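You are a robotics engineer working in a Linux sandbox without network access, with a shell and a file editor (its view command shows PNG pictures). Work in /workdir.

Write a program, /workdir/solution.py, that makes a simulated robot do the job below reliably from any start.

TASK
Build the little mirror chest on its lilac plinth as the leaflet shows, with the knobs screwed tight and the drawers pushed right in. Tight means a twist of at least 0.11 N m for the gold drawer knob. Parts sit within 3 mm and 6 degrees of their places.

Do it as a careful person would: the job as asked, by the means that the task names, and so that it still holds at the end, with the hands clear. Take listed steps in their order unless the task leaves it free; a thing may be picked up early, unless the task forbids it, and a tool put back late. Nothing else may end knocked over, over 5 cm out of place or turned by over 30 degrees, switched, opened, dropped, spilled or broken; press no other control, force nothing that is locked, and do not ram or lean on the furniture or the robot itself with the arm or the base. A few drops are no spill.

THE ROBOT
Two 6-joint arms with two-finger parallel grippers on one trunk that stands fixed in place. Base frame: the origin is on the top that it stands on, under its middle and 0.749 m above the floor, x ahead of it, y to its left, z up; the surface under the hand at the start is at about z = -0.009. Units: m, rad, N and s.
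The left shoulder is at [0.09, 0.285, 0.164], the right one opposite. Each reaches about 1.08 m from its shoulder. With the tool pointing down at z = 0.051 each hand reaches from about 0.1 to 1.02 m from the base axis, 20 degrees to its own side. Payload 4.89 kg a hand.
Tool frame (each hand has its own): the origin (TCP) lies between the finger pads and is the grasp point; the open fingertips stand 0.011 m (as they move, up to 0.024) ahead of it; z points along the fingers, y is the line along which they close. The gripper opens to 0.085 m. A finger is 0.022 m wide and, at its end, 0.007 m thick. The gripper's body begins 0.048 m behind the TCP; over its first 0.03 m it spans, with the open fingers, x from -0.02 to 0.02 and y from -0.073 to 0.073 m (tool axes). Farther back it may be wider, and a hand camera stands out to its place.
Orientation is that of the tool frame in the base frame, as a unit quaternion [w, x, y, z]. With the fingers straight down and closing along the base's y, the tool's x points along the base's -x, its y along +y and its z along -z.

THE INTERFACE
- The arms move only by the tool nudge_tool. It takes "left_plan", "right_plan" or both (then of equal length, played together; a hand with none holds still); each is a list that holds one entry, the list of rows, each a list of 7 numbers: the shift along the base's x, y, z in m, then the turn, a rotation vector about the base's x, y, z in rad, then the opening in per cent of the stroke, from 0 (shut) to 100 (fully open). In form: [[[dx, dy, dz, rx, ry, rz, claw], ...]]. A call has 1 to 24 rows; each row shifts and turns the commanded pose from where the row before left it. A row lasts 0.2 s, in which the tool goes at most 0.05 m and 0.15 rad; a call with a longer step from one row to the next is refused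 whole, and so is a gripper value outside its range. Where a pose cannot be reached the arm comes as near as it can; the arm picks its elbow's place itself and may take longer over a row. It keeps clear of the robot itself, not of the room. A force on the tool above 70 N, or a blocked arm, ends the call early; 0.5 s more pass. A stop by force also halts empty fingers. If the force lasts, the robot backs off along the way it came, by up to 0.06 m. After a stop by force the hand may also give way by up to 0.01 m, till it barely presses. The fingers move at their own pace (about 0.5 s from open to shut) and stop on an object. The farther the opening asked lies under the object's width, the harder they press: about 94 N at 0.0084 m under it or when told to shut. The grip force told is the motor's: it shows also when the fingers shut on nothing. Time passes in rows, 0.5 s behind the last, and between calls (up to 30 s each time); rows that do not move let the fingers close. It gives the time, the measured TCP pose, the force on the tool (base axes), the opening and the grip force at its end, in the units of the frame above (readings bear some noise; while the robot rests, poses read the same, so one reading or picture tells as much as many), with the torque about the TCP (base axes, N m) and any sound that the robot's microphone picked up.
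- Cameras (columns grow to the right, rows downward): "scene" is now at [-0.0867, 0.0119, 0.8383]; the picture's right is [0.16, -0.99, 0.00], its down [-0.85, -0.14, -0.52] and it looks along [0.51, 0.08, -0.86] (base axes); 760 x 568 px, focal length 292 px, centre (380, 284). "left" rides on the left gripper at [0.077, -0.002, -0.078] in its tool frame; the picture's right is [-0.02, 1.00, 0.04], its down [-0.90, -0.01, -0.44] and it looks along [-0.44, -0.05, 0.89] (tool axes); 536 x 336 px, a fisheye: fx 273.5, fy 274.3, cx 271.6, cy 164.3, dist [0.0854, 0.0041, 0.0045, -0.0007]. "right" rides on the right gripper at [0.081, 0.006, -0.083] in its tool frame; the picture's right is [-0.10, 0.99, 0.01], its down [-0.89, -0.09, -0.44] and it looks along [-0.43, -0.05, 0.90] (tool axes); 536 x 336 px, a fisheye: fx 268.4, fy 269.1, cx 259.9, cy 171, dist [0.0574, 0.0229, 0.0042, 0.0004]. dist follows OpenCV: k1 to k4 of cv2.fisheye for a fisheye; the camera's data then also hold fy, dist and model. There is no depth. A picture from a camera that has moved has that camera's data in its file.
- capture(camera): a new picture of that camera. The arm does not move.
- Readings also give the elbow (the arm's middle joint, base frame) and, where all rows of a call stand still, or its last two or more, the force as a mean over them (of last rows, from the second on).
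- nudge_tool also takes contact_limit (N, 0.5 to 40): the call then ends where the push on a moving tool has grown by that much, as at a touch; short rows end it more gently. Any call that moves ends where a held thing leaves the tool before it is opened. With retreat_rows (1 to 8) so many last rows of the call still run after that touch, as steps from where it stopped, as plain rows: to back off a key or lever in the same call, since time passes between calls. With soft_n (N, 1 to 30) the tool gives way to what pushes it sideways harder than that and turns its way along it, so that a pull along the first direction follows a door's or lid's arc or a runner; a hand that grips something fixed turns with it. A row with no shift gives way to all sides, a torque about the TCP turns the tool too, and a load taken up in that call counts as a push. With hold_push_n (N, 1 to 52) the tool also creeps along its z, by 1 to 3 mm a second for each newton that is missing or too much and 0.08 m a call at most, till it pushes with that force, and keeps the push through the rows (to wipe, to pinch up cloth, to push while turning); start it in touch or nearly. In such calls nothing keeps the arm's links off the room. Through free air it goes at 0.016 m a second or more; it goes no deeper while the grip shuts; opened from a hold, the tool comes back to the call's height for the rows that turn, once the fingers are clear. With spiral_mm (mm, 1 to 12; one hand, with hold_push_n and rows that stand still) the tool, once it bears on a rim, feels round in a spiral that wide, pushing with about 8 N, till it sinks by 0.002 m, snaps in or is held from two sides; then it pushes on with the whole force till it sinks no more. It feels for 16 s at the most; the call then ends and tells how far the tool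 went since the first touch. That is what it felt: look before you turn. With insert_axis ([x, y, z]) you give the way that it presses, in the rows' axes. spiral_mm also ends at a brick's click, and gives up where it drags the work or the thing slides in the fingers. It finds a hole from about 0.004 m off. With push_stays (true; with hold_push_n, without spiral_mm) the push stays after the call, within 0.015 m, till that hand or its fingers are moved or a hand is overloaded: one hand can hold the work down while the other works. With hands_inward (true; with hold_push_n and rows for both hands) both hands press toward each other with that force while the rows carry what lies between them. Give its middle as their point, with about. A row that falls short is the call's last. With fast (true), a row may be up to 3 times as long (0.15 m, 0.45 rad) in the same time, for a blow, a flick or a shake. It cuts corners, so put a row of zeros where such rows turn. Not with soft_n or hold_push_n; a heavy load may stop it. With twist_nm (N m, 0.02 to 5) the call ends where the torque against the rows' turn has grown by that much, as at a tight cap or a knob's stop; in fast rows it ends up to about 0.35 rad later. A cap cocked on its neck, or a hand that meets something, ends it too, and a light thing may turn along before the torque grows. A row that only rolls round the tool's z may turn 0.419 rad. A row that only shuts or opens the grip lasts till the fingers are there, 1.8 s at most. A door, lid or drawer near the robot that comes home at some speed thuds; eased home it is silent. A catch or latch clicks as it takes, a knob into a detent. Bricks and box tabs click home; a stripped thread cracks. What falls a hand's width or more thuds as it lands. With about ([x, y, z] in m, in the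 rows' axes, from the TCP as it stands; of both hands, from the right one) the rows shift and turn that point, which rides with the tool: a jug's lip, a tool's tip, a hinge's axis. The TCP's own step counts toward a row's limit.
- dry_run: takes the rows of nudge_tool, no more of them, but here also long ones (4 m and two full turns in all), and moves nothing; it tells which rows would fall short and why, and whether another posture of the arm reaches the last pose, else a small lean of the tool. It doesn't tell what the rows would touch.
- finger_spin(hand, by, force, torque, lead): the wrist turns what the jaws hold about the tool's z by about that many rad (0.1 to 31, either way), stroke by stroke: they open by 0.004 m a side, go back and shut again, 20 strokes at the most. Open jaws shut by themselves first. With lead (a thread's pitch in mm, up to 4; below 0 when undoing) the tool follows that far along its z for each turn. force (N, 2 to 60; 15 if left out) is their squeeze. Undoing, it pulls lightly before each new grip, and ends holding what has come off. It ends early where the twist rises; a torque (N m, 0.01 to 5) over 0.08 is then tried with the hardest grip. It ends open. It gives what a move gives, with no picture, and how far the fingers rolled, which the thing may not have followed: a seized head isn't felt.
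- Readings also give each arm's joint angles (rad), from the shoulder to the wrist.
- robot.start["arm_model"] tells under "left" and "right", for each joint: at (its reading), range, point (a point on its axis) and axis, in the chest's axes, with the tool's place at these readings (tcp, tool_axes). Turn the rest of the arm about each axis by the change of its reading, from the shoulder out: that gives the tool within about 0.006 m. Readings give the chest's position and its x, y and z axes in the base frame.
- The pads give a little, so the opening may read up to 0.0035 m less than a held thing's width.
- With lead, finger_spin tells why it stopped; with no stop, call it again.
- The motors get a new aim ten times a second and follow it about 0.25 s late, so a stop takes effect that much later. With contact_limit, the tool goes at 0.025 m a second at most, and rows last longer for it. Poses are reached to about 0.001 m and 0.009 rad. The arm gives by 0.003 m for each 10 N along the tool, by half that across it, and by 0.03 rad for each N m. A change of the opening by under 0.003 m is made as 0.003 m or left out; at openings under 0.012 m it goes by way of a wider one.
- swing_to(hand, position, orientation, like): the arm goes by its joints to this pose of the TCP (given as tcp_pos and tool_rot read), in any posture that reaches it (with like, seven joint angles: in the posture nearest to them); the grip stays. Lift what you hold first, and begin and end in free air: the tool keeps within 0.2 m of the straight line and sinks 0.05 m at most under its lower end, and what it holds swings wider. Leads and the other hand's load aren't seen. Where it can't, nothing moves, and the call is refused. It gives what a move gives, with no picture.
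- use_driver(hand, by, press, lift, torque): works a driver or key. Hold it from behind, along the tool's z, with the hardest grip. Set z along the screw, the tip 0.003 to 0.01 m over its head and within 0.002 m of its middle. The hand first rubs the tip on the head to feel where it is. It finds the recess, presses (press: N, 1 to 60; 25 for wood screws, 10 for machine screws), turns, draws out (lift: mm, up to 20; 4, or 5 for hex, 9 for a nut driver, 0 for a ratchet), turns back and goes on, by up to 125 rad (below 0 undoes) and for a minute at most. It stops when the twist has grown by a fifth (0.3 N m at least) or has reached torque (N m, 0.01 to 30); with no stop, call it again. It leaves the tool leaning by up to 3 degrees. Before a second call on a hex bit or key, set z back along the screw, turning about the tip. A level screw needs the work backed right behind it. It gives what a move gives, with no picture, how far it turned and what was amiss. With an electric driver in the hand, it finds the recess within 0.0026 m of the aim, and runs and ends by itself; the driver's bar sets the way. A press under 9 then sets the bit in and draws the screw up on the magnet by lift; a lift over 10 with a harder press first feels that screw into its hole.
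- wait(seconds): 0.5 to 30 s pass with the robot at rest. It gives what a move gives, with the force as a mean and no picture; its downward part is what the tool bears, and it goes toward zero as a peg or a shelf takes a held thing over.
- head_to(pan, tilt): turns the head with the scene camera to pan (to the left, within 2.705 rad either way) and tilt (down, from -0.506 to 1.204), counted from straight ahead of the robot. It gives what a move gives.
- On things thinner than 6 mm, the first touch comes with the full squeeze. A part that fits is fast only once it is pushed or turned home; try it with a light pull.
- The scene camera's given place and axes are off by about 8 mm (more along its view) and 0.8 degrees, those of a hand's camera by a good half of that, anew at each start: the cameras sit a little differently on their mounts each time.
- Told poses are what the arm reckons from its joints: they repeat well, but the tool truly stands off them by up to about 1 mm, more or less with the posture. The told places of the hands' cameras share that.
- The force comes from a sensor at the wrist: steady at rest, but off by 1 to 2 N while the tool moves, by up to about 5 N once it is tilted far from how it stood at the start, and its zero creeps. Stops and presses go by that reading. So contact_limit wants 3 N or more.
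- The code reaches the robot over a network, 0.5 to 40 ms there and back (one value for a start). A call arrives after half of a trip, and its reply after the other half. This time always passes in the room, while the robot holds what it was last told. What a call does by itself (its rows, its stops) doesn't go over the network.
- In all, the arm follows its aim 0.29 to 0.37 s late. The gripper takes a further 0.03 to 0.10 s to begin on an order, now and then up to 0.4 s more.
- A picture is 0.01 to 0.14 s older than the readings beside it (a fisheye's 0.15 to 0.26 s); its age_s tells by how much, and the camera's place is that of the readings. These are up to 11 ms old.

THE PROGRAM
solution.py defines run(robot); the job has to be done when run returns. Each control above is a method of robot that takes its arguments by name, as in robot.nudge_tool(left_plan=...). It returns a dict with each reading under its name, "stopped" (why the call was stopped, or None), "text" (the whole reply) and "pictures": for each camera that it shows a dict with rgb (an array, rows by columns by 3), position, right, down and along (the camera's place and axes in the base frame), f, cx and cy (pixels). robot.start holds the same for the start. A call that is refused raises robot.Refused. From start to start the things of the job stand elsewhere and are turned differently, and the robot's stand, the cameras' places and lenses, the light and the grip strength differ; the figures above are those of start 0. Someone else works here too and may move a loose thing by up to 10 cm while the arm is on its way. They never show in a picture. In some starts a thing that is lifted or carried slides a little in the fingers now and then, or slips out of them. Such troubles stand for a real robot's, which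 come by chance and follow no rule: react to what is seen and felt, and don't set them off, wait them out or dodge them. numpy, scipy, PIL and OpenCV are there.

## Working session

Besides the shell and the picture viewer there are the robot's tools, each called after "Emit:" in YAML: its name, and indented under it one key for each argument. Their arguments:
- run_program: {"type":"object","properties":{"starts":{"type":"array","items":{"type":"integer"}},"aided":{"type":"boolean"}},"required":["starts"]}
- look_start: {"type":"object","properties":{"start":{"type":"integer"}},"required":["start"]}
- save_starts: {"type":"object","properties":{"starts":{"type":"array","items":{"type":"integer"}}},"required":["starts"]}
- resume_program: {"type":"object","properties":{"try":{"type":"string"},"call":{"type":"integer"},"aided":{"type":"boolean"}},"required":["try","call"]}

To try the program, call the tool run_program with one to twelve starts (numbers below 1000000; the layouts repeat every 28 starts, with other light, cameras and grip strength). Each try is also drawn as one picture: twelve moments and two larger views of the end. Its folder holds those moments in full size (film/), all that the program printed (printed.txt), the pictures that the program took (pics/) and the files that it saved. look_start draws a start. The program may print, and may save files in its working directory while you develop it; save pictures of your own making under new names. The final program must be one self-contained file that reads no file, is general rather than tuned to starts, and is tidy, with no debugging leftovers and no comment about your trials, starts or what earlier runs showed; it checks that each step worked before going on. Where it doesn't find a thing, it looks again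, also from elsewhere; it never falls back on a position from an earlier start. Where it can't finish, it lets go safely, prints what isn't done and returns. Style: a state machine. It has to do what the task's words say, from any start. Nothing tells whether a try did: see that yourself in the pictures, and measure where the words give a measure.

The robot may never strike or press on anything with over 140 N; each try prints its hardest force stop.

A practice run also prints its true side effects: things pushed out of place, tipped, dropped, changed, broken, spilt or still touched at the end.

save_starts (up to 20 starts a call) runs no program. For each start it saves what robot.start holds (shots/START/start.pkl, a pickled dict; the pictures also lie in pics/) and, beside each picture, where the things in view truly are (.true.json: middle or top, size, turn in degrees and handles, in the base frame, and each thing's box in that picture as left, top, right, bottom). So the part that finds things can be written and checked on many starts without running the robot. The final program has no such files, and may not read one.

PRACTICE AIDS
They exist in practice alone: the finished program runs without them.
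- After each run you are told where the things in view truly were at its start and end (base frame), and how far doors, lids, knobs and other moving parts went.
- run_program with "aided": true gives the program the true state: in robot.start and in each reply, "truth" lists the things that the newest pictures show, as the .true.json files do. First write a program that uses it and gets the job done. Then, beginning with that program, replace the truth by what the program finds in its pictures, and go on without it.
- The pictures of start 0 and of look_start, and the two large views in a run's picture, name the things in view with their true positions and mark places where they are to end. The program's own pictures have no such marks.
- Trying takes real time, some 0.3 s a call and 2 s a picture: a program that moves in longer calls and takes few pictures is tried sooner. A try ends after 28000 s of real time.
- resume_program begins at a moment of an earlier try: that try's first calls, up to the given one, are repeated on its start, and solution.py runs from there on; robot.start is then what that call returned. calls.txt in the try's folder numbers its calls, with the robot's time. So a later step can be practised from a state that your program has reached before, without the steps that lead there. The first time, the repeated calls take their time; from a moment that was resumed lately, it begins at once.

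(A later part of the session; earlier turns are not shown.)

```bash
cd /workdir; cat src/j_skills.py
```

```text
# ------------------------------------------------------------------ handling the parts

class Handling:
    """Carries out a plan: takes a part, and sets it down again."""

    def __init__(self, lookout, plan):
        self.lookout, self.desk, self.chest = lookout, lookout.desk, lookout.chest
        self.plan, self.arm, self.part, self.place = plan, plan.arm, plan.part, plan.place
        self.span, self.checked = plan.grip.width * plan.part.scale, False

    @property
    def out_of_turn(self):
        """Whether an earlier step of the leaflet has come undone since the plan was made."""
        return bool(self.place) and self.chest.open[0].kind is not self.place.kind

    def look(self):
        return self.lookout.eyes.look(self.arm.side)

    def hover(self):
        """Bring the open hand before the part; gives the view from there."""
        plan, arm = self.plan, self.arm
        self.desk.make_way(arm, backed([plan.pick, plan.goal @ inverse(plan.hold)], (0, HOVER)))
        arm.opening = self.span + PICK_GAP
        self.desk.travel(arm, plan.pick @ pose(-EZ * HOVER))
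        return self.look()

    def pinch(self, tool):
        arm = self.arm
        arm.settle(tool @ pose(-EZ * HOVER * 0.7))
        if arm.glide(tool, 0.12, contact_limit=8):
            raise Trouble(f"the fingers met something on their way to the {self.part.kind.name}")
        arm.settle(tool)
        arm.grip(0)
        note("  grip", mm(arm.width), mm(self.span), r1(arm.force))  #!
        if not -4 * MM < arm.width - self.span < 2 * MM:
            if self.part in self.lookout.loose:
                self.lookout.forget(self.part)
            raise Trouble(f"the {self.part.kind.name} is not between the fingers")

    def take(self):
        """Lift the part; tells False if it has moved, so that the plan is out of date."""
        plan, arm, part = self.plan, self.arm, self.part
        part.pose = plan.pick @ plan.hold
        view = self.hover()
        self.lookout.see_part(part, [view])
        if self.place and not part.examined and opening_support(part, view, self.desk.things) < 0.6:
            self.lookout.find_open_side(part, arm)
            return False
        distance, angle = apart(plan.pick, part.pose @ inverse(plan.hold))
        if distance > 6 * MM or angle > 10 * DEG:
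            return False
        self.plan = plan._replace(pick=part.pose @ inverse(plan.hold))
        self.pinch(self.plan.pick)
        arm.load, arm.hold, arm.span = part, plan.hold, arm.width
        self.lift(view)
        return True

    def lift(self, view):
        """Raise the part a little, once it is out from under the chest's top.

        A post that stands askew may bind in its rack, so it is first turned squarer.
        """
        arm, part, shift = self.arm, self.part, self.chest.way_out(self.part)
        if shift is not None:
            note("  way out", mm(shift))  #!
            self.lookout.gaps.append(self.chest.plinth.middle)
            arm.glide(pose(shift + EZ * MM) @ arm.aim, 0.12, contact_limit=8)
        racks = [thing for thing in self.desk.things if thing.shape in RACKS and overlaps(part, [thing], 4 * MM)]
        start = arm.aim
        if racks and part.shape is POST:
            x, y = (inverse(racks[0].pose) @ part.pose)[:2, 0]
            start = turned(-EZ * np.clip(np.angle((x + 1j * y) ** 4) / 4, -6 * DEG, 6 * DEG), part.middle) @ start
        arm.follow([start, *arm.line(start, pose(EZ * LIFT) @ start, 0.2)])
        if racks and self.lookout.came_along(racks[0], part, view, self.look()):
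            self.lower()
            part.pose = self.plan.pick @ self.plan.hold
            self.lookout.gaps.append(racks[0].middle)
            raise Trouble(f"the rack came up with the {part.kind.name}")

    def let_go(self):
        self.arm.load = None
        self.arm.grip(self.span + RELEASE_GAP)
        self.desk.back_off(self.arm)

    def lower(self):
        """Go straight down till the part bears on something, and let it go there."""
        height = self.part.bottom - self.desk.height
        self.arm.glide(pose(-EZ * (height + 0.01)) @ self.arm.aim, 0.045, contact_limit=4)
        self.let_go()

    def set_down(self, goal):
        arm = self.arm
        self.desk.travel(arm, pose(EZ * 0.04) @ goal @ inverse(arm.hold))
        arm.settle(pose(EZ * 0.02) @ goal @ inverse(arm.hold))
        self.lower()
        note("  set down", rel(goal, self.part.pose))  #!
        self.part.pose = goal
        if self.part.upright:
            self.lookout.see_part(self.part, [self.look()])
        else:
            self.desk.things.remove(self.part)
            self.lookout.confirm(self.part)

    def deliver(self):
        self.set_down(self.plan.goal)

    def put_back(self):
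        self.set_down(self.plan.pick @ self.plan.hold)

    def break_off(self):
        """Get the hand clear after a step has failed."""
        if self.arm.lost_load:
            self.lookout.forget(self.arm.load)
            self.arm.load = None
        if not self.arm.load and self.desk.clearance(self.arm, self.arm.tool, self.arm.width)[0] < 0.02:
            self.arm.grip(max(self.arm.opening, self.arm.width + RELEASE_GAP))
            self.desk.back_off(self.arm)


class Dragging(Handling):
    """Slides the chest across the desk, by its long wall or by its top."""

    def deliver(self):
        chest, arm, tool = self.chest, self.arm, inverse(self.plan.hold)
        self.lookout.see_chest([self.hover()])
        self.pinch(chest.plinth.pose @ tool)
        stopped = arm.play(arm.line(chest.plinth.pose, self.plan.goal, 0.3) @ tool, contact_limit=15)
        move_all(chest.things, arm.tool @ inverse(chest.plinth.pose @ tool))
        self.let_go()
        self.lookout.see_chest([self.look()])
        self.lookout.check_top()
        if stopped:
            raise Trouble("the chest did not slide freely")


class Pushing(Handling):
    """Pushes a drawer home. Once it is there, the whole chest slides on a little.

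    The rim of its face can catch on a wall, so a further push sways from side to side.
    """

    def tool_at(self, out, aside=0.0):
        return self.chest.goal(self.place) @ pose((aside, 0, out)) @ inverse(self.plan.hold)

    def deliver(self):
        arm, out = self.arm, self.chest.standing_out(self.place)
        self.desk.make_way(arm, [self.tool_at(0), self.tool_at(0.05)])
        arm.opening = self.plan.grip.width
        self.desk.travel(arm, self.tool_at(out + 0.025))
        self.lookout.see_chest([self.look()], but=self.place.part)
        arm.settle(self.tool_at(out + 6 * MM))
        if self.place.tries and out > 4 * MM:
            sways = itertools.cycle(np.array([0, 2, 0, -2]) * MM)
            arm.play(list(map(self.tool_at, np.arange(out + 2 * MM, 0, -0.7 * MM), sways)), contact_limit=12)
        arm.glide(self.tool_at(-2.5 * MM), 0.06, contact_limit=12)
        arm.glide(self.tool_at(8 * MM))
        self.place.part.pose = self.chest.goal(self.place)
        self.place.tries += 1
        self.desk.back_off(arm)


class Fitting(Handling):
    """Fits a part into its place, and tries again a little to the side if it does not go in."""

    OFFSETS = np.array([(0, 0), (0, 0.8), (0, -0.8), (0.9, 0), (-0.9, 0), (1.7, 0.4), (-1.7, -0.4)]) * MM

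    def __init__(self, lookout, plan):
        super().__init__(lookout, plan)
        self.depth = self.part.kind.depth * self.part.scale
        self.lead, self.views = 4 * MM + self.depth / 10, []

    @property
    def goal(self):
        return self.chest.goal(self.place)

    @property
    def left(self):
        """How far the part still has to go."""
        return (inverse(self.goal) @ self.part.pose)[2, 3]

    def tool_at(self, out, up=0.0):
        return self.goal @ pose((0, up, out)) @ inverse(self.arm.hold)

    def measure(self, across=True):
        """See where the chest stands, and how the part sits in the fingers, if asked also from the side."""
        lookout, view = self.lookout, self.look()
        self.views.append(view)
        lookout.see_chest(self.views)
        way = [self.tool_at(self.depth), *backed(self.tool_at(self.part.kind.short), (0, 0.07))[0]]
        side = lookout.look_across(self.arm, apply(self.goal, EZ * (self.depth + 0.02)), way) if across else []
        lookout.see_load(self.arm, [view, *side])

    def size_up(self, tools, across=True):
        """Measure from each of the poses, and see how the parts sit that are to take this one."""
        self.views = []
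        for tool in tools[:-1]:
            if self.desk.reach(self.arm, tool):
                self.measure(across=False)
        self.desk.travel(self.arm, tools[-1])
        self.measure(across)
        for host in self.chest.mouths(self.place)[1]:
            if host is not self.chest.plinth:
                start = host.pose  #!
                fit([host], self.views, self.desk.things, slack(0.7, 0.7, 0.3))
                note("  host", rel(start, host.pose))  #!

    def line_up(self, offset):
        """Bring the part's tips before the mouths of its seat, as near as the motors' resolution allows."""
        arm, part, axes = self.arm, self.part, self.goal[:3, :3]
        targets = self.chest.mouths(self.place)[0] + axes @ [*offset, self.lead]
        for _ in range(4):
            points, exact = part.to_world(part.kind.tips), step_between(part.pose, self.goal)[3:]
            turns = (np.round(exact / Arm.RESOLUTION[3:]) + NEIGHBOURS) * Arm.RESOLUTION[3:]
            misses = targets - apply(turned(turns, arm.tool[:3, 3]), points)
            shifts = np.round(misses.mean(1) / Arm.RESOLUTION[:3]) * Arm.RESOLUTION[:3]
            errors = np.abs((misses - shifts[:, None]) @ axes * [1, 1, 0.25]).max((1, 2))
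            k = np.argmin(errors + 0.008 * norm(turns - exact))
            if np.abs((targets - points) @ axes * [1, 1, 0.25]).max() < max(0.3 * MM, errors[k] + 0.1 * MM):
                break
            arm.nudge(np.r_[shifts[k], turns[k]])
        note("  lined up", _, mm(offset), mm((part.to_world(part.kind.tips) - targets)[[0, -1]] @ axes))  #!

    def push(self, out, limit):
        """Move the part straight on till it is that far out of its place, or bears on something."""
        self.arm.rest()
        self.arm.glide(pose(self.goal[:3, 2] * (out - self.left)) @ self.arm.aim, 0.045, contact_limit=limit)
        note("  pushed", rel(self.goal, self.part.pose), r1(self.arm.force))  #!

    def draw_out(self):
        self.arm.settle(pose(self.goal[:3, 2] * max(0.0, self.depth + self.lead - self.left)) @ self.arm.aim)

    def deliver(self):
        self.approach()
        for offset in self.OFFSETS:
            if self.attempt(offset):
                return self.finish()
            self.draw_out()
            self.views = []
        raise Trouble(f"the {self.part.kind.name} does not go into its place")

    def finish(self):
        self.place.part = self.part
        self.let_go()

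    def break_off(self):
        super().break_off()
        if self.arm.load and apart(self.goal @ pose(EZ * self.left), self.part.pose)[0] < 0.01:
            self.draw_out()


class Seating(Fitting):
    """Lowers a part into its slots or onto its pegs."""

    @property
    def entered(self):
        return self.left < max(0.4 * self.depth, self.depth - 8 * MM)

    def approach(self):
        asides = (0.09, -0.09, 0) if self.part.kind.name == "top" else (0,)
        self.size_up([self.tool_at(self.depth + 0.05) @ pose(EY * aside) for aside in asides])
        self.arm.settle(self.tool_at(self.depth + 0.03))
        if self.arm.glide(self.tool_at(self.depth + self.lead + MM), 0.12, contact_limit=5):
            raise Trouble(f"the {self.part.kind.name} met something above its place")

    def attempt(self, offset):
        self.measure()
        self.line_up(offset)
        self.push(-2 * MM, 5)
        if not self.entered:
            self.push(-3 * MM, 9)
        firm = not any(host.shape is POST for host in self.chest.mouths(self.place)[1])
        if firm and not self.entered:
            self.arm.play([self.arm.aim] * 3, hold_push_n=11, spiral_mm=3)
            note("  spiral", rel(self.goal, self.part.pose), r1(self.arm.force))  #!
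            self.push(-2 * MM, 5)
        if self.entered and self.left > 1.5 * MM:
            self.push(-2 * MM, 8)
        return self.entered

    def finish(self):
        super().finish()
        self.part.pose = self.goal


class Sliding(Fitting):
    """Slides a drawer into its bay, as far as the fingers can follow."""

    FLOAT = 2 * MM

    def approach(self):
        self.size_up([self.tool_at(self.depth + 0.02, 0.04)])
        self.arm.settle(self.tool_at(self.depth + 0.015, self.FLOAT))

    def attempt(self, offset):
        """The chest is light: a drawer that misses pushes it along, which only a look can tell."""
        self.measure()
        self.line_up(1.5 * offset[::-1] + (0, self.FLOAT))
        self.push(self.depth - 12 * MM, 4)
        self.lookout.see_chest([self.look()])
        if self.left > self.depth - 6 * MM:
            return False
        self.push(self.part.kind.short, 5)
        return self.left < self.depth - 0.03

    def finish(self):
        left = self.left
        super().finish()
        self.part.pose = self.goal @ pose(EZ * left)


class Screwing(Fitting):
    """Screws a knob onto its drawer while the other hand holds the chest down.

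    The hand is too bulky to lie along the stud, so it slants and swings round it, stroke by stroke.
    """

    SNUG, TIGHT, FIRM, MOST_TWIST = 0.11, 0.19, 0.35, 0.6
    LONG_THREAD, MOST_TURN = 48, 70
    PULL = 7 * MM

    def __init__(self, lookout, plan):
        super().__init__(lookout, plan)
        self.helper, self.strokes, self.stud = self.desk.other(self.arm), None, None

    def swing(self, start, end, out):
        """The tool's way between two points of the stroke (0 to 1), with the knob that far out."""
        shares = np.linspace(start, end, 2 + int(abs(end - start) * self.strokes.swing / 0.12))
        return swung(self.stud, self.arm.hold, self.strokes.first + shares * self.strokes.swing, out)

    def tool_in_stroke(self, where, out):
        return self.swing(where, where, out)[0]

    def wrench(self):
        """The force and the torque on the tool, in the stud's frame."""
        arm = self.arm
        torque = arm.reading("moment") + np.cross(arm.tool[:3, 3] - self.stud[:3, 3], arm.force)
        return (np.array([arm.force, torque]) @ self.stud[:3, :3]).ravel()

    def feel(self, axis, steps, force):
        """Creep against an axis of the stud till that force is felt; tells whether it was."""
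        self.arm.rest()
        idle = self.wrench()
        for _ in range(steps):
            self.arm.play([pose(-self.stud[:3, axis] * MM) @ self.arm.aim] * 3)
            note("   feel", axis, rel(self.stud, self.arm.tool @ self.arm.hold)[:3], r1(self.wrench() - idle)[:3])  #!
            if (self.wrench() - idle)[axis] > force:
                return True
        return False

    def plan_strokes(self):
        self.stud = self.goal
        self.strokes = strokes(self.desk.without(self.part), self.chest, self.arm, self.goal, self.arm.hold)
        note("  strokes", r1(np.array(self.strokes[:3]) / DEG))  #!
        if self.strokes.swing < 15 * DEG:
            raise Trouble("there is no room to turn the knob")

    def hold_down(self):
        helper = self.helper
        self.plan_strokes()
        helper.opening = 0.0
        self.desk.travel(helper, pose(EZ * 0.03) @ self.strokes.pressing)
        helper.settle(pose(EZ * 4 * MM) @ self.strokes.pressing)
        idle, helper.busy = helper.force, True
        helper.play([helper.aim] * 10, hold_push_n=28, push_stays=True)
        note("  pressing", r1(helper.force - idle), rel(self.strokes.pressing, helper.tool))  #!
        if (helper.force - idle)[2] < 15:
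            raise Trouble("the chest could not be held down")

    def approach(self):
        self.size_up([self.tool_at(0.045)], across=False)
        self.hold_down()
        self.size_up([self.tool_in_stroke(0.5, KNOB_STANDOFF)], across=False)
        self.arm.follow(self.swing(0.5, 1, KNOB_STANDOFF))

    def attempt(self, offset):
        """Start the thread. If it has caught, the drawer follows a pull and then bears the knob."""
        arm, mouth = self.arm, self.chest.mouths(self.place)[0][0]
        self.stud = self.goal @ pose(np.r_[apply(inverse(self.goal), mouth)[:2] + 1.3 * offset, 0])
        arm.follow(self.swing(1, 0, 0.016))
        arm.settle(self.tool_in_stroke(0, self.depth + 2 * MM))
        self.feel(2, 12, 5)
        out = (inverse(self.stud) @ arm.aim @ arm.hold)[2, 3]
        touch = (inverse(self.stud) @ self.part.pose)[2, 3] + 0.5 * MM
        arm.follow(self.swing(0, 1, out))
        arm.glide(self.tool_in_stroke(1, touch + self.PULL), 0.1)
        caught = self.feel(1, 4, 2.5)
        arm.glide(self.tool_in_stroke(1, touch + self.PULL))
        if caught:
            arm.glide(self.tool_in_stroke(1, touch), 0.1)
        return caught

    @property
    def progress(self):
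        """Where in the stroke the tool stands."""
        x, y = (inverse(self.stud) @ self.arm.aim @ self.arm.hold)[:2, 0]
        return (np.arctan2(-y, x) - self.strokes.first) / self.strokes.swing

    def swing_back(self):
        self.arm.arrive(self.swing(self.progress, 0, KNOB_OUT))

    def release(self):
        """Open the fingers; tells the twist that the knob bore till then."""
        loaded = self.wrench()
        self.arm.grip(self.arm.span + RELEASE_GAP)
        note("   stroke", r1(self.progress, 2), r1(loaded - self.wrench(), 2))  #!
        return (loaded - self.wrench())[5]

    def stroke(self):
        """Turn the knob on with a light grip, which slips before the thread can suffer."""
        self.swing_back()
        self.arm.grip(self.arm.span - 3.5 * MM)
        note("   width", mm(self.arm.width - self.arm.span), float(self.arm.reading("grip_force")))  #!
        if self.arm.width < self.arm.span - 2.7 * MM:
            raise Trouble("the knob is not between the fingers")
        path = [*self.swing(0, 1, KNOB_OUT)[1:], *self.swing(1, 1, KNOB_OUT)]
        stopped = self.arm.play(path, twist_nm=self.MOST_TWIST)
        return max(self.release(), self.SNUG * stopped)

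    def tighten(self):
        """Turn the knob on with a full grip, in small steps, till it resists firmly."""
        self.swing_back()
        self.arm.rest()
        idle = self.wrench()
        self.arm.grip(0)
        for angle in np.arange(2, 24, 2) * DEG:
            self.arm.play([self.tool_in_stroke(angle / self.strokes.swing, KNOB_OUT)] * 3)
            note("   tighten", r1(self.wrench() - idle, 2))  #!
            if (self.wrench() - idle)[5] > self.FIRM:
                break
        return self.release()

    def screw_on(self):
        """Go on till the knob is tight. The twist is hard to read, so two strokes are judged together."""
        self.place.tries += 1
        twists = [0.0]
        for turn in np.arange(0, self.MOST_TURN, self.strokes.swing):
            snug = max(self.stroke(), twists[-1]) >= self.SNUG or turn > self.LONG_THREAD
            twists.append(self.tighten() if snug else 0.0)
            if np.mean(twists[-2:]) > self.TIGHT and twists[-1] > self.SNUG:
                self.place.fault = None
                break
        self.break_off()

    def finish(self):
        arm, place = self.arm, self.place
        place.part, place.fault, self.part.pose = self.part, NOT_TIGHT, self.goal
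        arm.load, arm.hold = None, self.plan.hold
        arm.grip(arm.span + RELEASE_GAP)
        self.screw_on()

    def break_off(self):
        try:
            super().break_off()
        finally:
            if self.helper.busy:
                self.helper.busy = False
                self.desk.back_off(self.helper)


class Tightening(Screwing):
    """Goes on with a knob that was left on its stud before it was tight."""

    def deliver(self):
        arm = self.arm
        arm.hold, arm.span = self.plan.hold, self.span
        self.desk.make_way(arm, [self.tool_at(0), self.tool_at(0.05)])
        arm.opening = self.span + RELEASE_GAP
        self.desk.travel(arm, self.tool_at(0.045))
        self.hold_down()
        self.lookout.see_chest([self.look()])
        self.stud = self.goal
        arm.settle(self.tool_in_stroke(0.5, KNOB_STANDOFF))
        if arm.glide(self.tool_in_stroke(0.5, KNOB_OUT), 0.12, contact_limit=8):
            raise Trouble("the fingers met something on their way to the knob")
        self.screw_on()
```

```bash
cd /workdir; cat dev/replay.py dev/hooks.py dev/stop.py
```

```text
"""views from a final-build run's pics, on a builder taken from the stand-in"""
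exec(open('/workdir/dev/load.py').read().split("if __name__")[0])
import json
def fake_state(start,test):
    for s in records(f'runs/fake{start}/states.pkl'):
        b=unpack(s[2],None)
        if s[1]=='CHOOSE' and b.chest and test(b): return b
def pic_views(b,run,lo,hi):
    out=[]
    for f in sorted(glob.glob(f'runs/{run}/pics/*.png'),key=lambda f:int(f.split('/')[-1].split('_')[0])):
        n,name=f.split('/')[-1][:-4].split('_')
        if not lo<=int(n)<=hi: continue
        P=json.load(open(f[:-3]+'json')); P['rgb']=cv2.imread(f)[...,::-1].copy(); T=facing(P['position'],P['down'],P['along'])
        tools=[T@inverse(b.lookout.eyes.mounts[a]) if a.side==name else b.desk.parkings[a][0] for a in b.desk.arms]
        hands=[Thing(Shape(finger_solids(.085),None),t) if a.side==name else hand_at(t,.085) for a,t in zip(b.desk.arms,tools)]
        v=View(P,b.lookout.eyes.cameras[name],hands,np.vstack([a.linkage.spheres(t)[0] for a,t in zip(b.desk.arms,tools)])); v.number=int(n); out.append(v)
    return out
def calibrated(b,run,start):
    t=[t for t in truth_of(start) if 'plinth' in t['name']][0]; p=Thing(PLINTH,true_pose(t),t['size'][0]/.21)
    V=[v for v in pic_views(b,run,7,80) if v.picture.get('dist')][:14]; e=calibrate(p,V); print('cal',r1(e.max(),2),p.scale,mm(p.pose[:3,3]),mm(b.desk.height))
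    for t in b.desk.things: t.pose=pose(EZ*(p.pose[2,3]-b.desk.height))@t.pose; t.scale=p.scale
    b.desk.height=p.pose[2,3]; b.lookout.scene=pic_views(b,run,1,8)[0]
    old=b.desk.things; b.desk.things=[p]; b.lookout.see_room(slack(32,.5,4,.3)); b.desk.things=old


# ---- development hooks
import pickle,time,io,base64,zlib,traceback,os
np.set_printoptions(suppress=True,linewidth=220,legacy="1.25")
_G=globals(); _S=dict(calls=0,n=0,link=None)
def _names(): return {**{k:v for k,v in _G.items() if isinstance(v,(type,Shape))and not k.startswith('_') and k!='Rotation'},**{'kind '+k:v for k,v in KINDS.items()}}
def _dump(b):
    ids={id(v):k for k,v in _names().items()}; ids[id(b.link.robot)]='robot'; f=io.BytesIO()
    class P(pickle.Pickler):
        def persistent_id(s,o): return ids.get(id(o)) or ('none' if isinstance(o,View) else None)
    r=b.link.readings; b.link.readings={k:v for k,v in r.items() if k not in('pictures',)}
    P(f).dump(b); b.link.readings=r; return zlib.compress(f.getvalue())
def _load(data,robot):
    N={**_names(),'robot':robot,'none':None}
    class U(pickle.Unpickler):
        def persistent_load(s,k): return N[k]
    b=U(io.BytesIO(zlib.decompress(data))).load()
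    for t in b.desk.things: t.shape=next((s for s in RACKS if np.allclose(s.high,t.shape.high)),t.shape)
    for t in b.desk.things: t.__dict__.setdefault('examined',False)
    b.lookout.__dict__.setdefault('searches',2)
    for c in b.lookout.eyes.cameras.values(): c.__dict__.setdefault('greys',np.ones((1,3),np.float32))
    for p in b.chest.places if b.chest else (): p.__dict__.setdefault('tries',p.__dict__.get('pushes',0))
    if b.job: b.job.__dict__.setdefault('checked',False)
    for a in b.desk.arms: a.__dict__.setdefault('snagged',False)
    return b
def mm(v,d=1): return np.round(np.asarray(v,float)*1000,d).tolist()
def r1(v,d=1): return np.round(np.asarray(v,float),d).tolist()
def rel(a,b):
    s=step_between(pose(),inverse(a)@b); return mm(s[:3])+r1(s[3:]/DEG)
def note(*a):
    with open('log.txt','a') as f: print('%5.0f #%d'%(_S['link'].readings['time'] if _S['link'] else 0,_S['calls']),*[round(float(x),2) if isinstance(x,(float,np.floating)) else x for x in a],file=f)
def said(r): return ' | '.join(l for l in r.get('text','').split('\n') if l.strip() and not l.startswith(('time','left_','right_','chest','head','left joints','right joints','taken')))
_call=Link.call
def _counted(self,control,**k):
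    _S['link']=self; _S['calls']+=1; r=_call(self,control,**k); t=said(r)
    if t and not all(x.startswith(('hardest','stops so')) for x in t.split(' | ')): note('   said:',t.replace('the force on the tool changed by as much as was asked','TOUCH').replace("; the commanded pose now lies on the row's line, as far along as the tool got",'')[:300])
    return r
Link.call=_counted
_look=Eyes.look
def _kept(self,name):
    v=_look(self,name); os.makedirs('.',exist_ok=True); v.number=_S['calls']
    with open('shots.pkl','ab') as f:
        P=dict(v.picture); P['rgb']=cv2.imencode('.png',np.asarray(P['rgb']))[1]
        pickle.dump((v.number,name,{**{k:x for k,x in self.link.readings.items() if k not in('pictures','arm_model','text')},'pictures':{name:P}},_dump(_S['b']) if 'b' in _S else None),f)
    return v
Eyes.look=_kept
def checkpoint(b,state):
    _S.update(b=b,state=state); note('==',state)
    with open('states.pkl','ab') as f: pickle.dump((_S['calls'],state,_dump(b)),f)
def restore(robot):
    calls,state,data=pickle.loads(base64.b64decode(RESUME)); b=_load(data,robot); _S.update(calls=calls,b=b,link=b.link); b.link.readings.update(robot.start); return b,state
TRUE={'short':'short wall','long':'long wall','chest top':'top','floral':'drawer','post':'post','pane':'pane','rail':'rail','knob':'knob'}
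def true_pose(t): return pose([*t['centre'][:2],t['foot_top_z'][0]])@turned(EZ*t['yaw']*DEG)
def why(d,arm,T,width,**k):
    q,m=arm.linkage.solve(T[None]); c=d.clearance(arm,T,width,**k)[0]
    if m[0]<=0: return 'reach %s'%r1(q[0],2)
    gaps,things,beside=Desk.last; names=['desk','desk-wrist']+[n+x for n in [['pole','plateL','plateR','corner','leaflet'][d.fixtures.index(t)] if t in d.fixtures else 'hand2' if t is beside else getattr(getattr(t,'kind',0),'name','rack/plinth') for t in things] for x in('','-arm')]+['hand-self','hand-other','arm-other','wrist-self','hand-wrist']
    i=int(np.argmin([g.min() for g in gaps])); return '%s[%d] %.0f'%(names[i],gaps[i].argmin(),c*1000) if c<.03 else 'ok'
def no_way(d,arm,goal):
    w=max(arm.width,arm.opening); load=arm.load and arm.load.placed(arm.hold); o=d.other(arm)
    for n,T in(('from',arm.aim),('to',goal)):
        note('no way',arm.side,n,mm(T[:3,3],0),r1(T[:3,2]),[why(d,arm,d.lifted(T,h,w,load),w,load=load) for h in(-1,.012,.06,.135)],'| beside',why(d,arm,T,w,load=load,beside=o.hand),len(d.refuges(arm,T)))
    note('no way: other can go',[d.route(o,p,arm.hand) is not None for p in d.refuges(arm,[goal,arm.aim])[:4]],o.busy)
def run(robot):
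    b,state=restore(robot); check=b.check; n=[0]
    def once():
        r=Builder.check(b); n[0]+=1
        return r if b.setbacks and n[0]<6 and not b.job.place.tries else None
    Builder.__getattribute__=lambda s,k:once if k=='check' else object.__getattribute__(s,k)
    b.run(State[state])
```

```bash
cd /workdir; cat src/h_plans.py
```

```text
# ------------------------------------------------------------------ planning

Plan = namedtuple("Plan", "cost arm part grip pick hold goal place", defaults=[None] * 3)
Strokes = namedtuple("Strokes", "swing first last pressing")
HOVER, LIFT, PICK_GAP, RELEASE_GAP = 0.1, 0.02, 16 * MM, 8 * MM
KNOB_OUT, KNOB_STANDOFF = 4 * MM, 24 * MM


def cheapest(plans):
    return min((plan for plan in plans if plan.cost < np.inf), key=lambda plan: plan.cost, default=None)


def backed(tools, distances):
    """Each tool pose drawn back along its fingers by each of the distances."""
    return np.reshape(tools, (-1, 1, 4, 4)) @ pose(-np.multiply.outer(distances, EZ))


def awkwardness(desk, arm, ways, width):
    """How tight and how strained each way (a few tool poses) is; infinite if it is blocked."""
    costs = np.full(len(ways), np.inf)
    usable = ways[:, 0, 2, 2] < -0.3
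    if usable.any():
        usable[usable] = desk.clearance(arm, ways[usable, 0], width) > MM
    if usable.any():
        tools = ways[usable].reshape(-1, 4, 4)
        gaps = desk.clearance(arm, tools, width).reshape(usable.sum(), -1)
        margins = arm.linkage.solve(tools)[1].reshape(gaps.shape).min(1)
        cost = (8 * MM / gaps.clip(MM, 15 * MM)).mean(1) + 0.3 / margins.clip(0.05, 0.8)
        costs[usable] = np.where(gaps.min(1) > MM, cost, np.inf)
    return costs


def picks(desk, part, pairs=None):
    """The ways to take a part from where it is, with these pairs of an arm and a grip or with any."""
    for arm, grip in pairs or itertools.product(desk.arms, part.all_grips):
        tools = part.pose @ part.twins @ part.tool_for(grip)
        costs = awkwardness(desk, arm, backed(tools, (0, 0.012, 0.03, 0.06, HOVER)), grip.width * part.scale + PICK_GAP)
        tool = tools[costs.argmin()]
        refuges = costs.min() < np.inf and min(len(desk.refuges(arm, way)) for way in backed(tool, (0, HOVER))[0])
        if refuges:
            yield Plan(costs.min() + grip.cost + norm(part.middle - arm.linkage.base) + 3 / refuges,
                       arm, part, grip, tool)


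def put_down(desk, plan, goal, outward=EZ):
    """The plan, completed by bringing the part to the goal against that direction and letting it go."""
    part = plan.part
    tools = part.twins @ part.tool_for(plan.grip)
    coming = pose(np.multiply.outer((0.012, 0.04, 0.08), outward)) @ goal @ tools[:, None]
    ways = np.concatenate([backed(goal @ tools, (0, 0.03, 0.07)), coming], 1)
    costs = awkwardness(desk.without(part), plan.arm, ways, plan.grip.width * part.scale + RELEASE_GAP)
    return plan._replace(cost=plan.cost + costs.min(), hold=inverse(tools[costs.argmin()]), goal=goal)


def put_in(desk, chest, plan, place):
    """The plan, completed by fitting the part into its place."""
    goal, kind = chest.goal(place), place.kind
    plan = put_down(desk, plan, goal @ pose(EZ * kind.short), goal[:3, 2])._replace(goal=goal, place=place)
    if plan.cost < np.inf and kind.name == "drawer":
        others = desk.without(plan.part, *chest.things).things
        if any(overlaps(plan.part.placed(goal @ pose(EZ * out)), others, -8 * MM, beneath=True) for out in (0.03, 0.1)):
            return plan._replace(cost=np.inf)
    if plan.cost < np.inf and kind.name == "knob":
        swing = strokes(desk.without(plan.part), chest, plan.arm, goal, plan.hold).swing
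        return plan._replace(cost=plan.cost + 4 * (80 * DEG / swing - 1) if swing > 25 * DEG else np.inf)
    return plan


def swung(goal, hold, angles, out):
    """The tool's poses as it turns a knob clockwise by the angles, that far out from its goal."""
    return goal @ pose(EZ * out) @ turned(-np.multiply.outer(angles, EZ)) @ inverse(hold)


def strokes(desk, chest, arm, goal, hold):
    """The widest swing with which the arm can turn a knob while the other hand presses on the top."""
    angles = np.arange(-70, 71, 10) * DEG
    near, far = swung(goal, hold, angles, KNOB_OUT), swung(goal, hold, angles, KNOB_STANDOFF)
    free = np.abs(near[:, 2, 1]) < np.sin(45 * DEG)
    for tools, room in ((near, 2 * MM), (far, 7 * MM)):
        free[free] = desk.clearance(arm, tools[free], 29 * MM) > room
    best = Strokes(0.0, 0.0, 0.0, None)
    for pressing in pressings(desk, desk.other(arm), chest.top) if free.any() else ():
        clear = free.copy()
        for tools in (near, far):
            clear[clear] = desk.among([]).clearance(arm, tools[clear], 29 * MM, beside=hand_at(pressing, 0)) > 5 * MM
        for run in ndimage.find_objects(ndimage.label(clear)[0]):
            if np.ptp(angles[run]) > best.swing + DEG:
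                best = Strokes(np.ptp(angles[run]), *angles[run][[0, -1]], pressing)
        if (clear == free).all():
            break
    return best


def pressings(desk, arm, top):
    """The poses in which the arm's shut fingers can bear on the chest's top."""
    spots = [(x, y, z) for x in (0, -35, 35) for y, z in ((-11, 8), (19, 26))]
    tools = np.array([top.at(*spot) @ facing(EZ * fingertip(0), closing, -EZ)
                      for spot in spots for closing in (EX, -EX, EY, -EY)])
    return tools[awkwardness(desk, arm, backed(tools, (0.012, 0.06)), 0) < 3]


def drawer_pushes(desk, chest, place):
    """The ways to push a drawer home with the fingertips on its face."""
    drawer = chest.model(place)
    for arm, grip in itertools.product(desk.arms, DRAWER_PUSHES):
        tool = drawer.tool_for(grip)
        way = drawer.pose @ pose(np.multiply.outer((0.004, 0.02, 0.05), EZ)) @ tool
        cost = awkwardness(desk.without(place.part), arm, way[None], grip.width)[0]
        yield Plan(cost + grip.cost + sum(apart(arm.aim, way[0])),
                   arm, drawer, grip, way[0], inverse(tool), drawer.pose, place)


def short_drags(desk, chest):
    """The ways to slide the chest a few centimetres by its top, clear of all other things."""
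    start, others = chest.plinth.pose, desk.without(*chest.things)
    takes = sorted(picks(desk, chest.top, itertools.product(desk.arms, chest.top.kind.grips)),
                   key=lambda plan: plan.cost)
    for x, y, turn in np.vstack([NEIGHBOURS, 2.4 * NEIGHBOURS]) * [0.03, 0.03, 10 * DEG]:
        way = np.array([start, *between(start, start @ moved((x, y, 0, 0, 0, turn)), 6)])
        rim = apply(way, PLINTH.cover * chest.scale)
        gaps = np.array([thing.gap(rim, 0.01).min(1) for thing in others.things + others.fixtures])
        for take in takes if (gaps.min(1) > gaps[:, 0] - MM).all() else ():
            hold = inverse(take.pick) @ start
            tools = np.vstack([way @ inverse(hold), *backed(way[-1] @ inverse(hold), [HOVER])])
            if awkwardness(others, take.arm, tools[None], take.grip.width + PICK_GAP)[0] < 4:
                yield take._replace(cost=20 * np.hypot(x, y) + 2 * abs(turn), hold=hold, goal=way[-1])
                break


def patch(half_length, front, back):
    """Points just above the desk that cover a rectangle (mm) around the plinth."""
    xs, ys = np.linspace(-half_length, half_length, half_length // 11), np.linspace(front, back, (back - front) // 22)
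    return tips(xs, ys) + EZ * 8 * MM


class Site:
    """Where the chest is to be built: the hands need room and reach at its front."""

    FOOT, AROUND, APRON = patch(105, -47, 47), patch(150, -90, 90), patch(115, -190, -90)
    LEAST_COST, HANDY = 5.5, 4.0

    def __init__(self, desk, chest):
        self.desk, self.chest = desk, chest
        start = chest.plinth.pose
        spots = np.vstack([level_grid((0.2, -0.1), (0.39, 0.2), start[2, 3], 0.03).reshape(-1, 3), start[:3, 3]])
        turns = turned(np.multiply.outer(np.arange(-175, 180, 14) * DEG, EZ)) @ pose(axes=start[:3, :3])
        sites = np.array([start, *(pose(spot) @ turn for spot in spots for turn in turns)])
        queue = sorted((effort + self.LEAST_COST, k, False) for k, effort in enumerate(self.efforts(sites)))
        takes = functools.lru_cache(maxsize=None)(lambda part: list(picks(desk, part)))
        while queue and queue[0][0] < np.inf:
            cost, k, worked_out = heapq.heappop(queue)
            self.pose = sites[k]
            if not worked_out:
                heapq.heappush(queue, (cost - self.LEAST_COST + self.work_cost(), k, True))
            elif (self.reached or self.drag()) and all(self.set_aside(part, takes(part)) for part in self.in_the_way()):
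                note("site", rel(start, self.pose), cost, [part.kind.name for part in self.in_the_way()])  #!
                return
        note("site: none")  #!
        self.pose = start

    @property
    def movable(self):
        """The parts that are neither in the chest nor in a rack's slot."""
        racks = [thing for thing in self.desk.things if thing.shape in RACKS]
        return [part for part in self.desk.without(*self.chest.things, *racks).things
                if not overlaps(part, racks, 4 * MM)]

    def astray(self):
        """The parts that have fallen over or lie on other things."""
        return [part for part in self.movable if not part.upright or part.bottom > self.desk.height + 4 * MM]

    def swept(self, site):
        return apply(between(self.chest.plinth.pose, site, 10), self.FOOT * self.chest.scale).reshape(-1, 3)

    def efforts(self, sites):
        """What it takes to bring the plinth to each site and to clear the room there."""
        start, movable = self.chest.plinth.pose, self.movable
        distances, angles = apart(start, sites)
        efforts = 1.5 * (np.arange(len(sites)) > 0) + distances / 0.1 + angles / (90 * DEG)
        swept = np.array([self.swept(site) for site in sites])
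        border, apron = apply(sites, self.AROUND), apply(sites, self.APRON)
        for thing in self.desk.without(*self.chest.things).things + self.desk.fixtures:
            passing, beside, ahead = (thing.gap(points, 0.015).min(1) for points in (swept, border, apron))
            if thing in movable:
                efforts += 1.2 * ((passing < 0.015) | (np.minimum(beside, ahead) < 0.005))
            else:
                efforts += np.where(passing < passing[0] - 0.006, np.inf, 400 * (0.005 - beside).clip(0))
        return efforts

    def preview(self, keep=(), count=6):
        """The desk and the chest at the site with its walls and top on, or with that count of its parts.

        Of the movable parts, it holds those to keep.
        """
        chest = Chest(self.chest.plinth.placed(self.pose))
        for place in chest.places[:count]:
            place.part = chest.model(place)
        others = self.desk.without(*self.chest.things, *self.movable).things
        return self.desk.among(others + chest.things + list(keep)), chest

    @staticmethod
    def puts(desk, chest, place):
        for arm, grip in itertools.product(desk.arms, place.kind.grips):
            yield put_in(desk, chest, Plan(0.0, arm, chest.model(place), grip, None), place)

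    def work_cost(self):
        """How awkward the outer knobs and drawers are to fit at the site."""
        desk, chest = self.preview()
        cost = 0.0
        for place in chest.named("knob")[::2] + chest.named("drawer")[::2]:
            if cost < np.inf:
                cost += min(plan.cost for plan in self.puts(desk, chest, place))
        return cost

    def drag(self):
        """A plan to slide the plinth to the site by its long wall, or None."""
        start, site, wall = self.chest.plinth.pose, self.pose, self.chest.model(self.chest.places[0])
        desk = self.desk.without(*self.movable, *self.chest.things)
        plans = []
        for arm, grip in itertools.product(desk.arms, wall.kind.grips[:6]):
            tool = wall.pose @ wall.tool_for(grip)
            way = np.array([start, *between(start, site, 18)]) @ inverse(start) @ tool
            cost = awkwardness(desk, arm, np.vstack([way, *backed(way[[0, -1]], [HOVER])])[None],
                               grip.width + PICK_GAP)[0]
            plans.append(Plan(cost + grip.cost, arm, self.chest.places[0].part, grip,
                              tool, inverse(tool) @ start, site))
        return cheapest(plans)

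    @property
    def reached(self):
        distance, angle = apart(self.chest.plinth.pose, self.pose)
        return distance < 0.01 and angle < 5 * DEG

    def in_the_path(self):
        """The parts that the plinth would run into."""
        return [part for part in self.movable
                if not self.reached and part.gap(self.swept(self.pose), 0.02).min() < 0.015]

    def in_the_way(self):
        """The parts in the plinth's path, and those that could not be taken from beside the chest."""
        border = apply(self.pose, self.AROUND)
        return self.in_the_path() + [part for part in self.movable
                                     if part.gap(border, 0.06).min() < 0.05 and self.hems_in(part)]

    def hems_in(self, part):
        """Whether a part is hard to take when its turn comes; by then the chest has been pushed back a little."""
        kinds = [place.kind for place in self.chest.places]
        desk, chest = self.preview(count=max(6, kinds.index(part.kind)))
        desk.things += [thing.placed(pose(self.pose[:3, 1] * 12 * MM) @ thing.pose) for thing in chest.things]
        return not any(plan.cost < self.HANDY for plan in picks(desk, part))

    def shunt(self, parts):
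        """A plan to slide the chest a little, to where one of these parts is much easier to fit, or None."""
        desk, chest, start = self.desk, self.chest, self.chest.plinth.pose

        def cost_at(site):
            move_all(chest.things, site @ inverse(start))
            cost = min((plan.cost for part in parts for plan in picks(desk, part)), default=np.inf)
            if cost < np.inf:
                cost += min(plan.cost for plan in self.puts(desk.without(*parts), chest, chest.open[0]))
            move_all(chest.things, start @ inverse(site))
            return cost

        plan = cheapest(plan._replace(cost=plan.cost + cost_at(plan.goal)) for plan in short_drags(desk, chest))
        return plan if plan and plan.cost < cost_at(start) - 1 else None

    def in_front(self):
        """The parts in front of the chest, nearest first."""
        mouth = apply(self.pose, patch(105, -130, -60))
        gaps = {part: part.gap(mouth, 0.1).min() for part in self.movable}
        return [part for part in sorted(gaps, key=gaps.get) if gaps[part] < 0.1]

    def free_spots(self, part, rest):
        """Poses in which the part could rest so on the desk, clear of the work and the other things; best first."""
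        cell, low = 0.01, np.array([-0.1, -0.55])
        grid = level_grid(low, (0.8, 0.7), self.desk.height + 6 * MM, cell)
        claimed = np.vstack([self.swept(self.pose), apply(self.pose, np.vstack([self.AROUND, self.APRON]))])
        room = np.min([spatial.KDTree(claimed).query(grid)[0],
                       *(thing.gap(grid, 0.06) for thing in self.desk.without(part).things + self.desk.fixtures)], 0)
        spots = pose(level_grid((0.08, -0.4), (0.62, 0.5), self.desk.height, 0.035).reshape(-1, 1, 3))
        turns = np.array(spins((0, 0, 0), 1 if part.shape is KNOB and rest[2, 2] else 10))
        spots = (spots @ turns @ rest).reshape(-1, 4, 4)
        cells = np.round((apply(spots, part.shape.cover)[..., :2] - low) / cell).astype(int)
        gaps = room[cells[..., 0], cells[..., 1]].min(1)
        order = np.argsort(norm(spots[:, :3, 3] - part.middle) - 8 * gaps)
        return spots[order[gaps[order] > 0.02]]

    def set_aside(self, part, takes):
        """A plan that stands the part on a free spot from which it can go on to its place, or None.

        A fallen part may first have to be laid on another face, from which it can be turned farther.
        """
        desk, chest = self.preview()
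        place = next(place for place, real in zip(chest.places, self.chest.places)
                     if real.kind is part.kind and not real.part)
        desk = desk.without(*(other.part for other in chest.places[chest.places.index(place):]))
        onward = sorted(self.puts(desk, chest, place), key=lambda plan: plan.cost + plan.grip.cost)
        onward = [(plan.arm, plan.grip) for plan in onward[:4] if plan.cost < np.inf]
        later = self.desk if place.part else self.preview(self.movable)[0]
        takes, rests = sorted(takes, key=lambda plan: plan.cost), part.releases
        for k, rest in enumerate(rests[:1] if part.upright else rests):
            usable = [take for take in takes if part.can_rest(rest, take.grip)][:8]
            if k and usable:
                turning = [grip for grip in sorted(part.all_grips, key=lambda grip: grip.cost)
                           if part.can_rest(rest, grip) and any(part.can_rest(better, grip) for better in rests[:k])]
                onward = list(itertools.product(desk.arms, turning[:4]))
            for tried, spot in enumerate(self.free_spots(part, rest)[:200] if usable and onward else ()):
                if any(plan.cost - plan.grip.cost < self.HANDY
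                       for plan in picks(later.without(part), part.placed(spot), onward)):
                    plan = cheapest(put_down(self.desk, take, spot)
                                    for take in usable if take.cost < usable[0].cost + 2 + tried / 5)
                    if plan:
                        return plan
        return None
```

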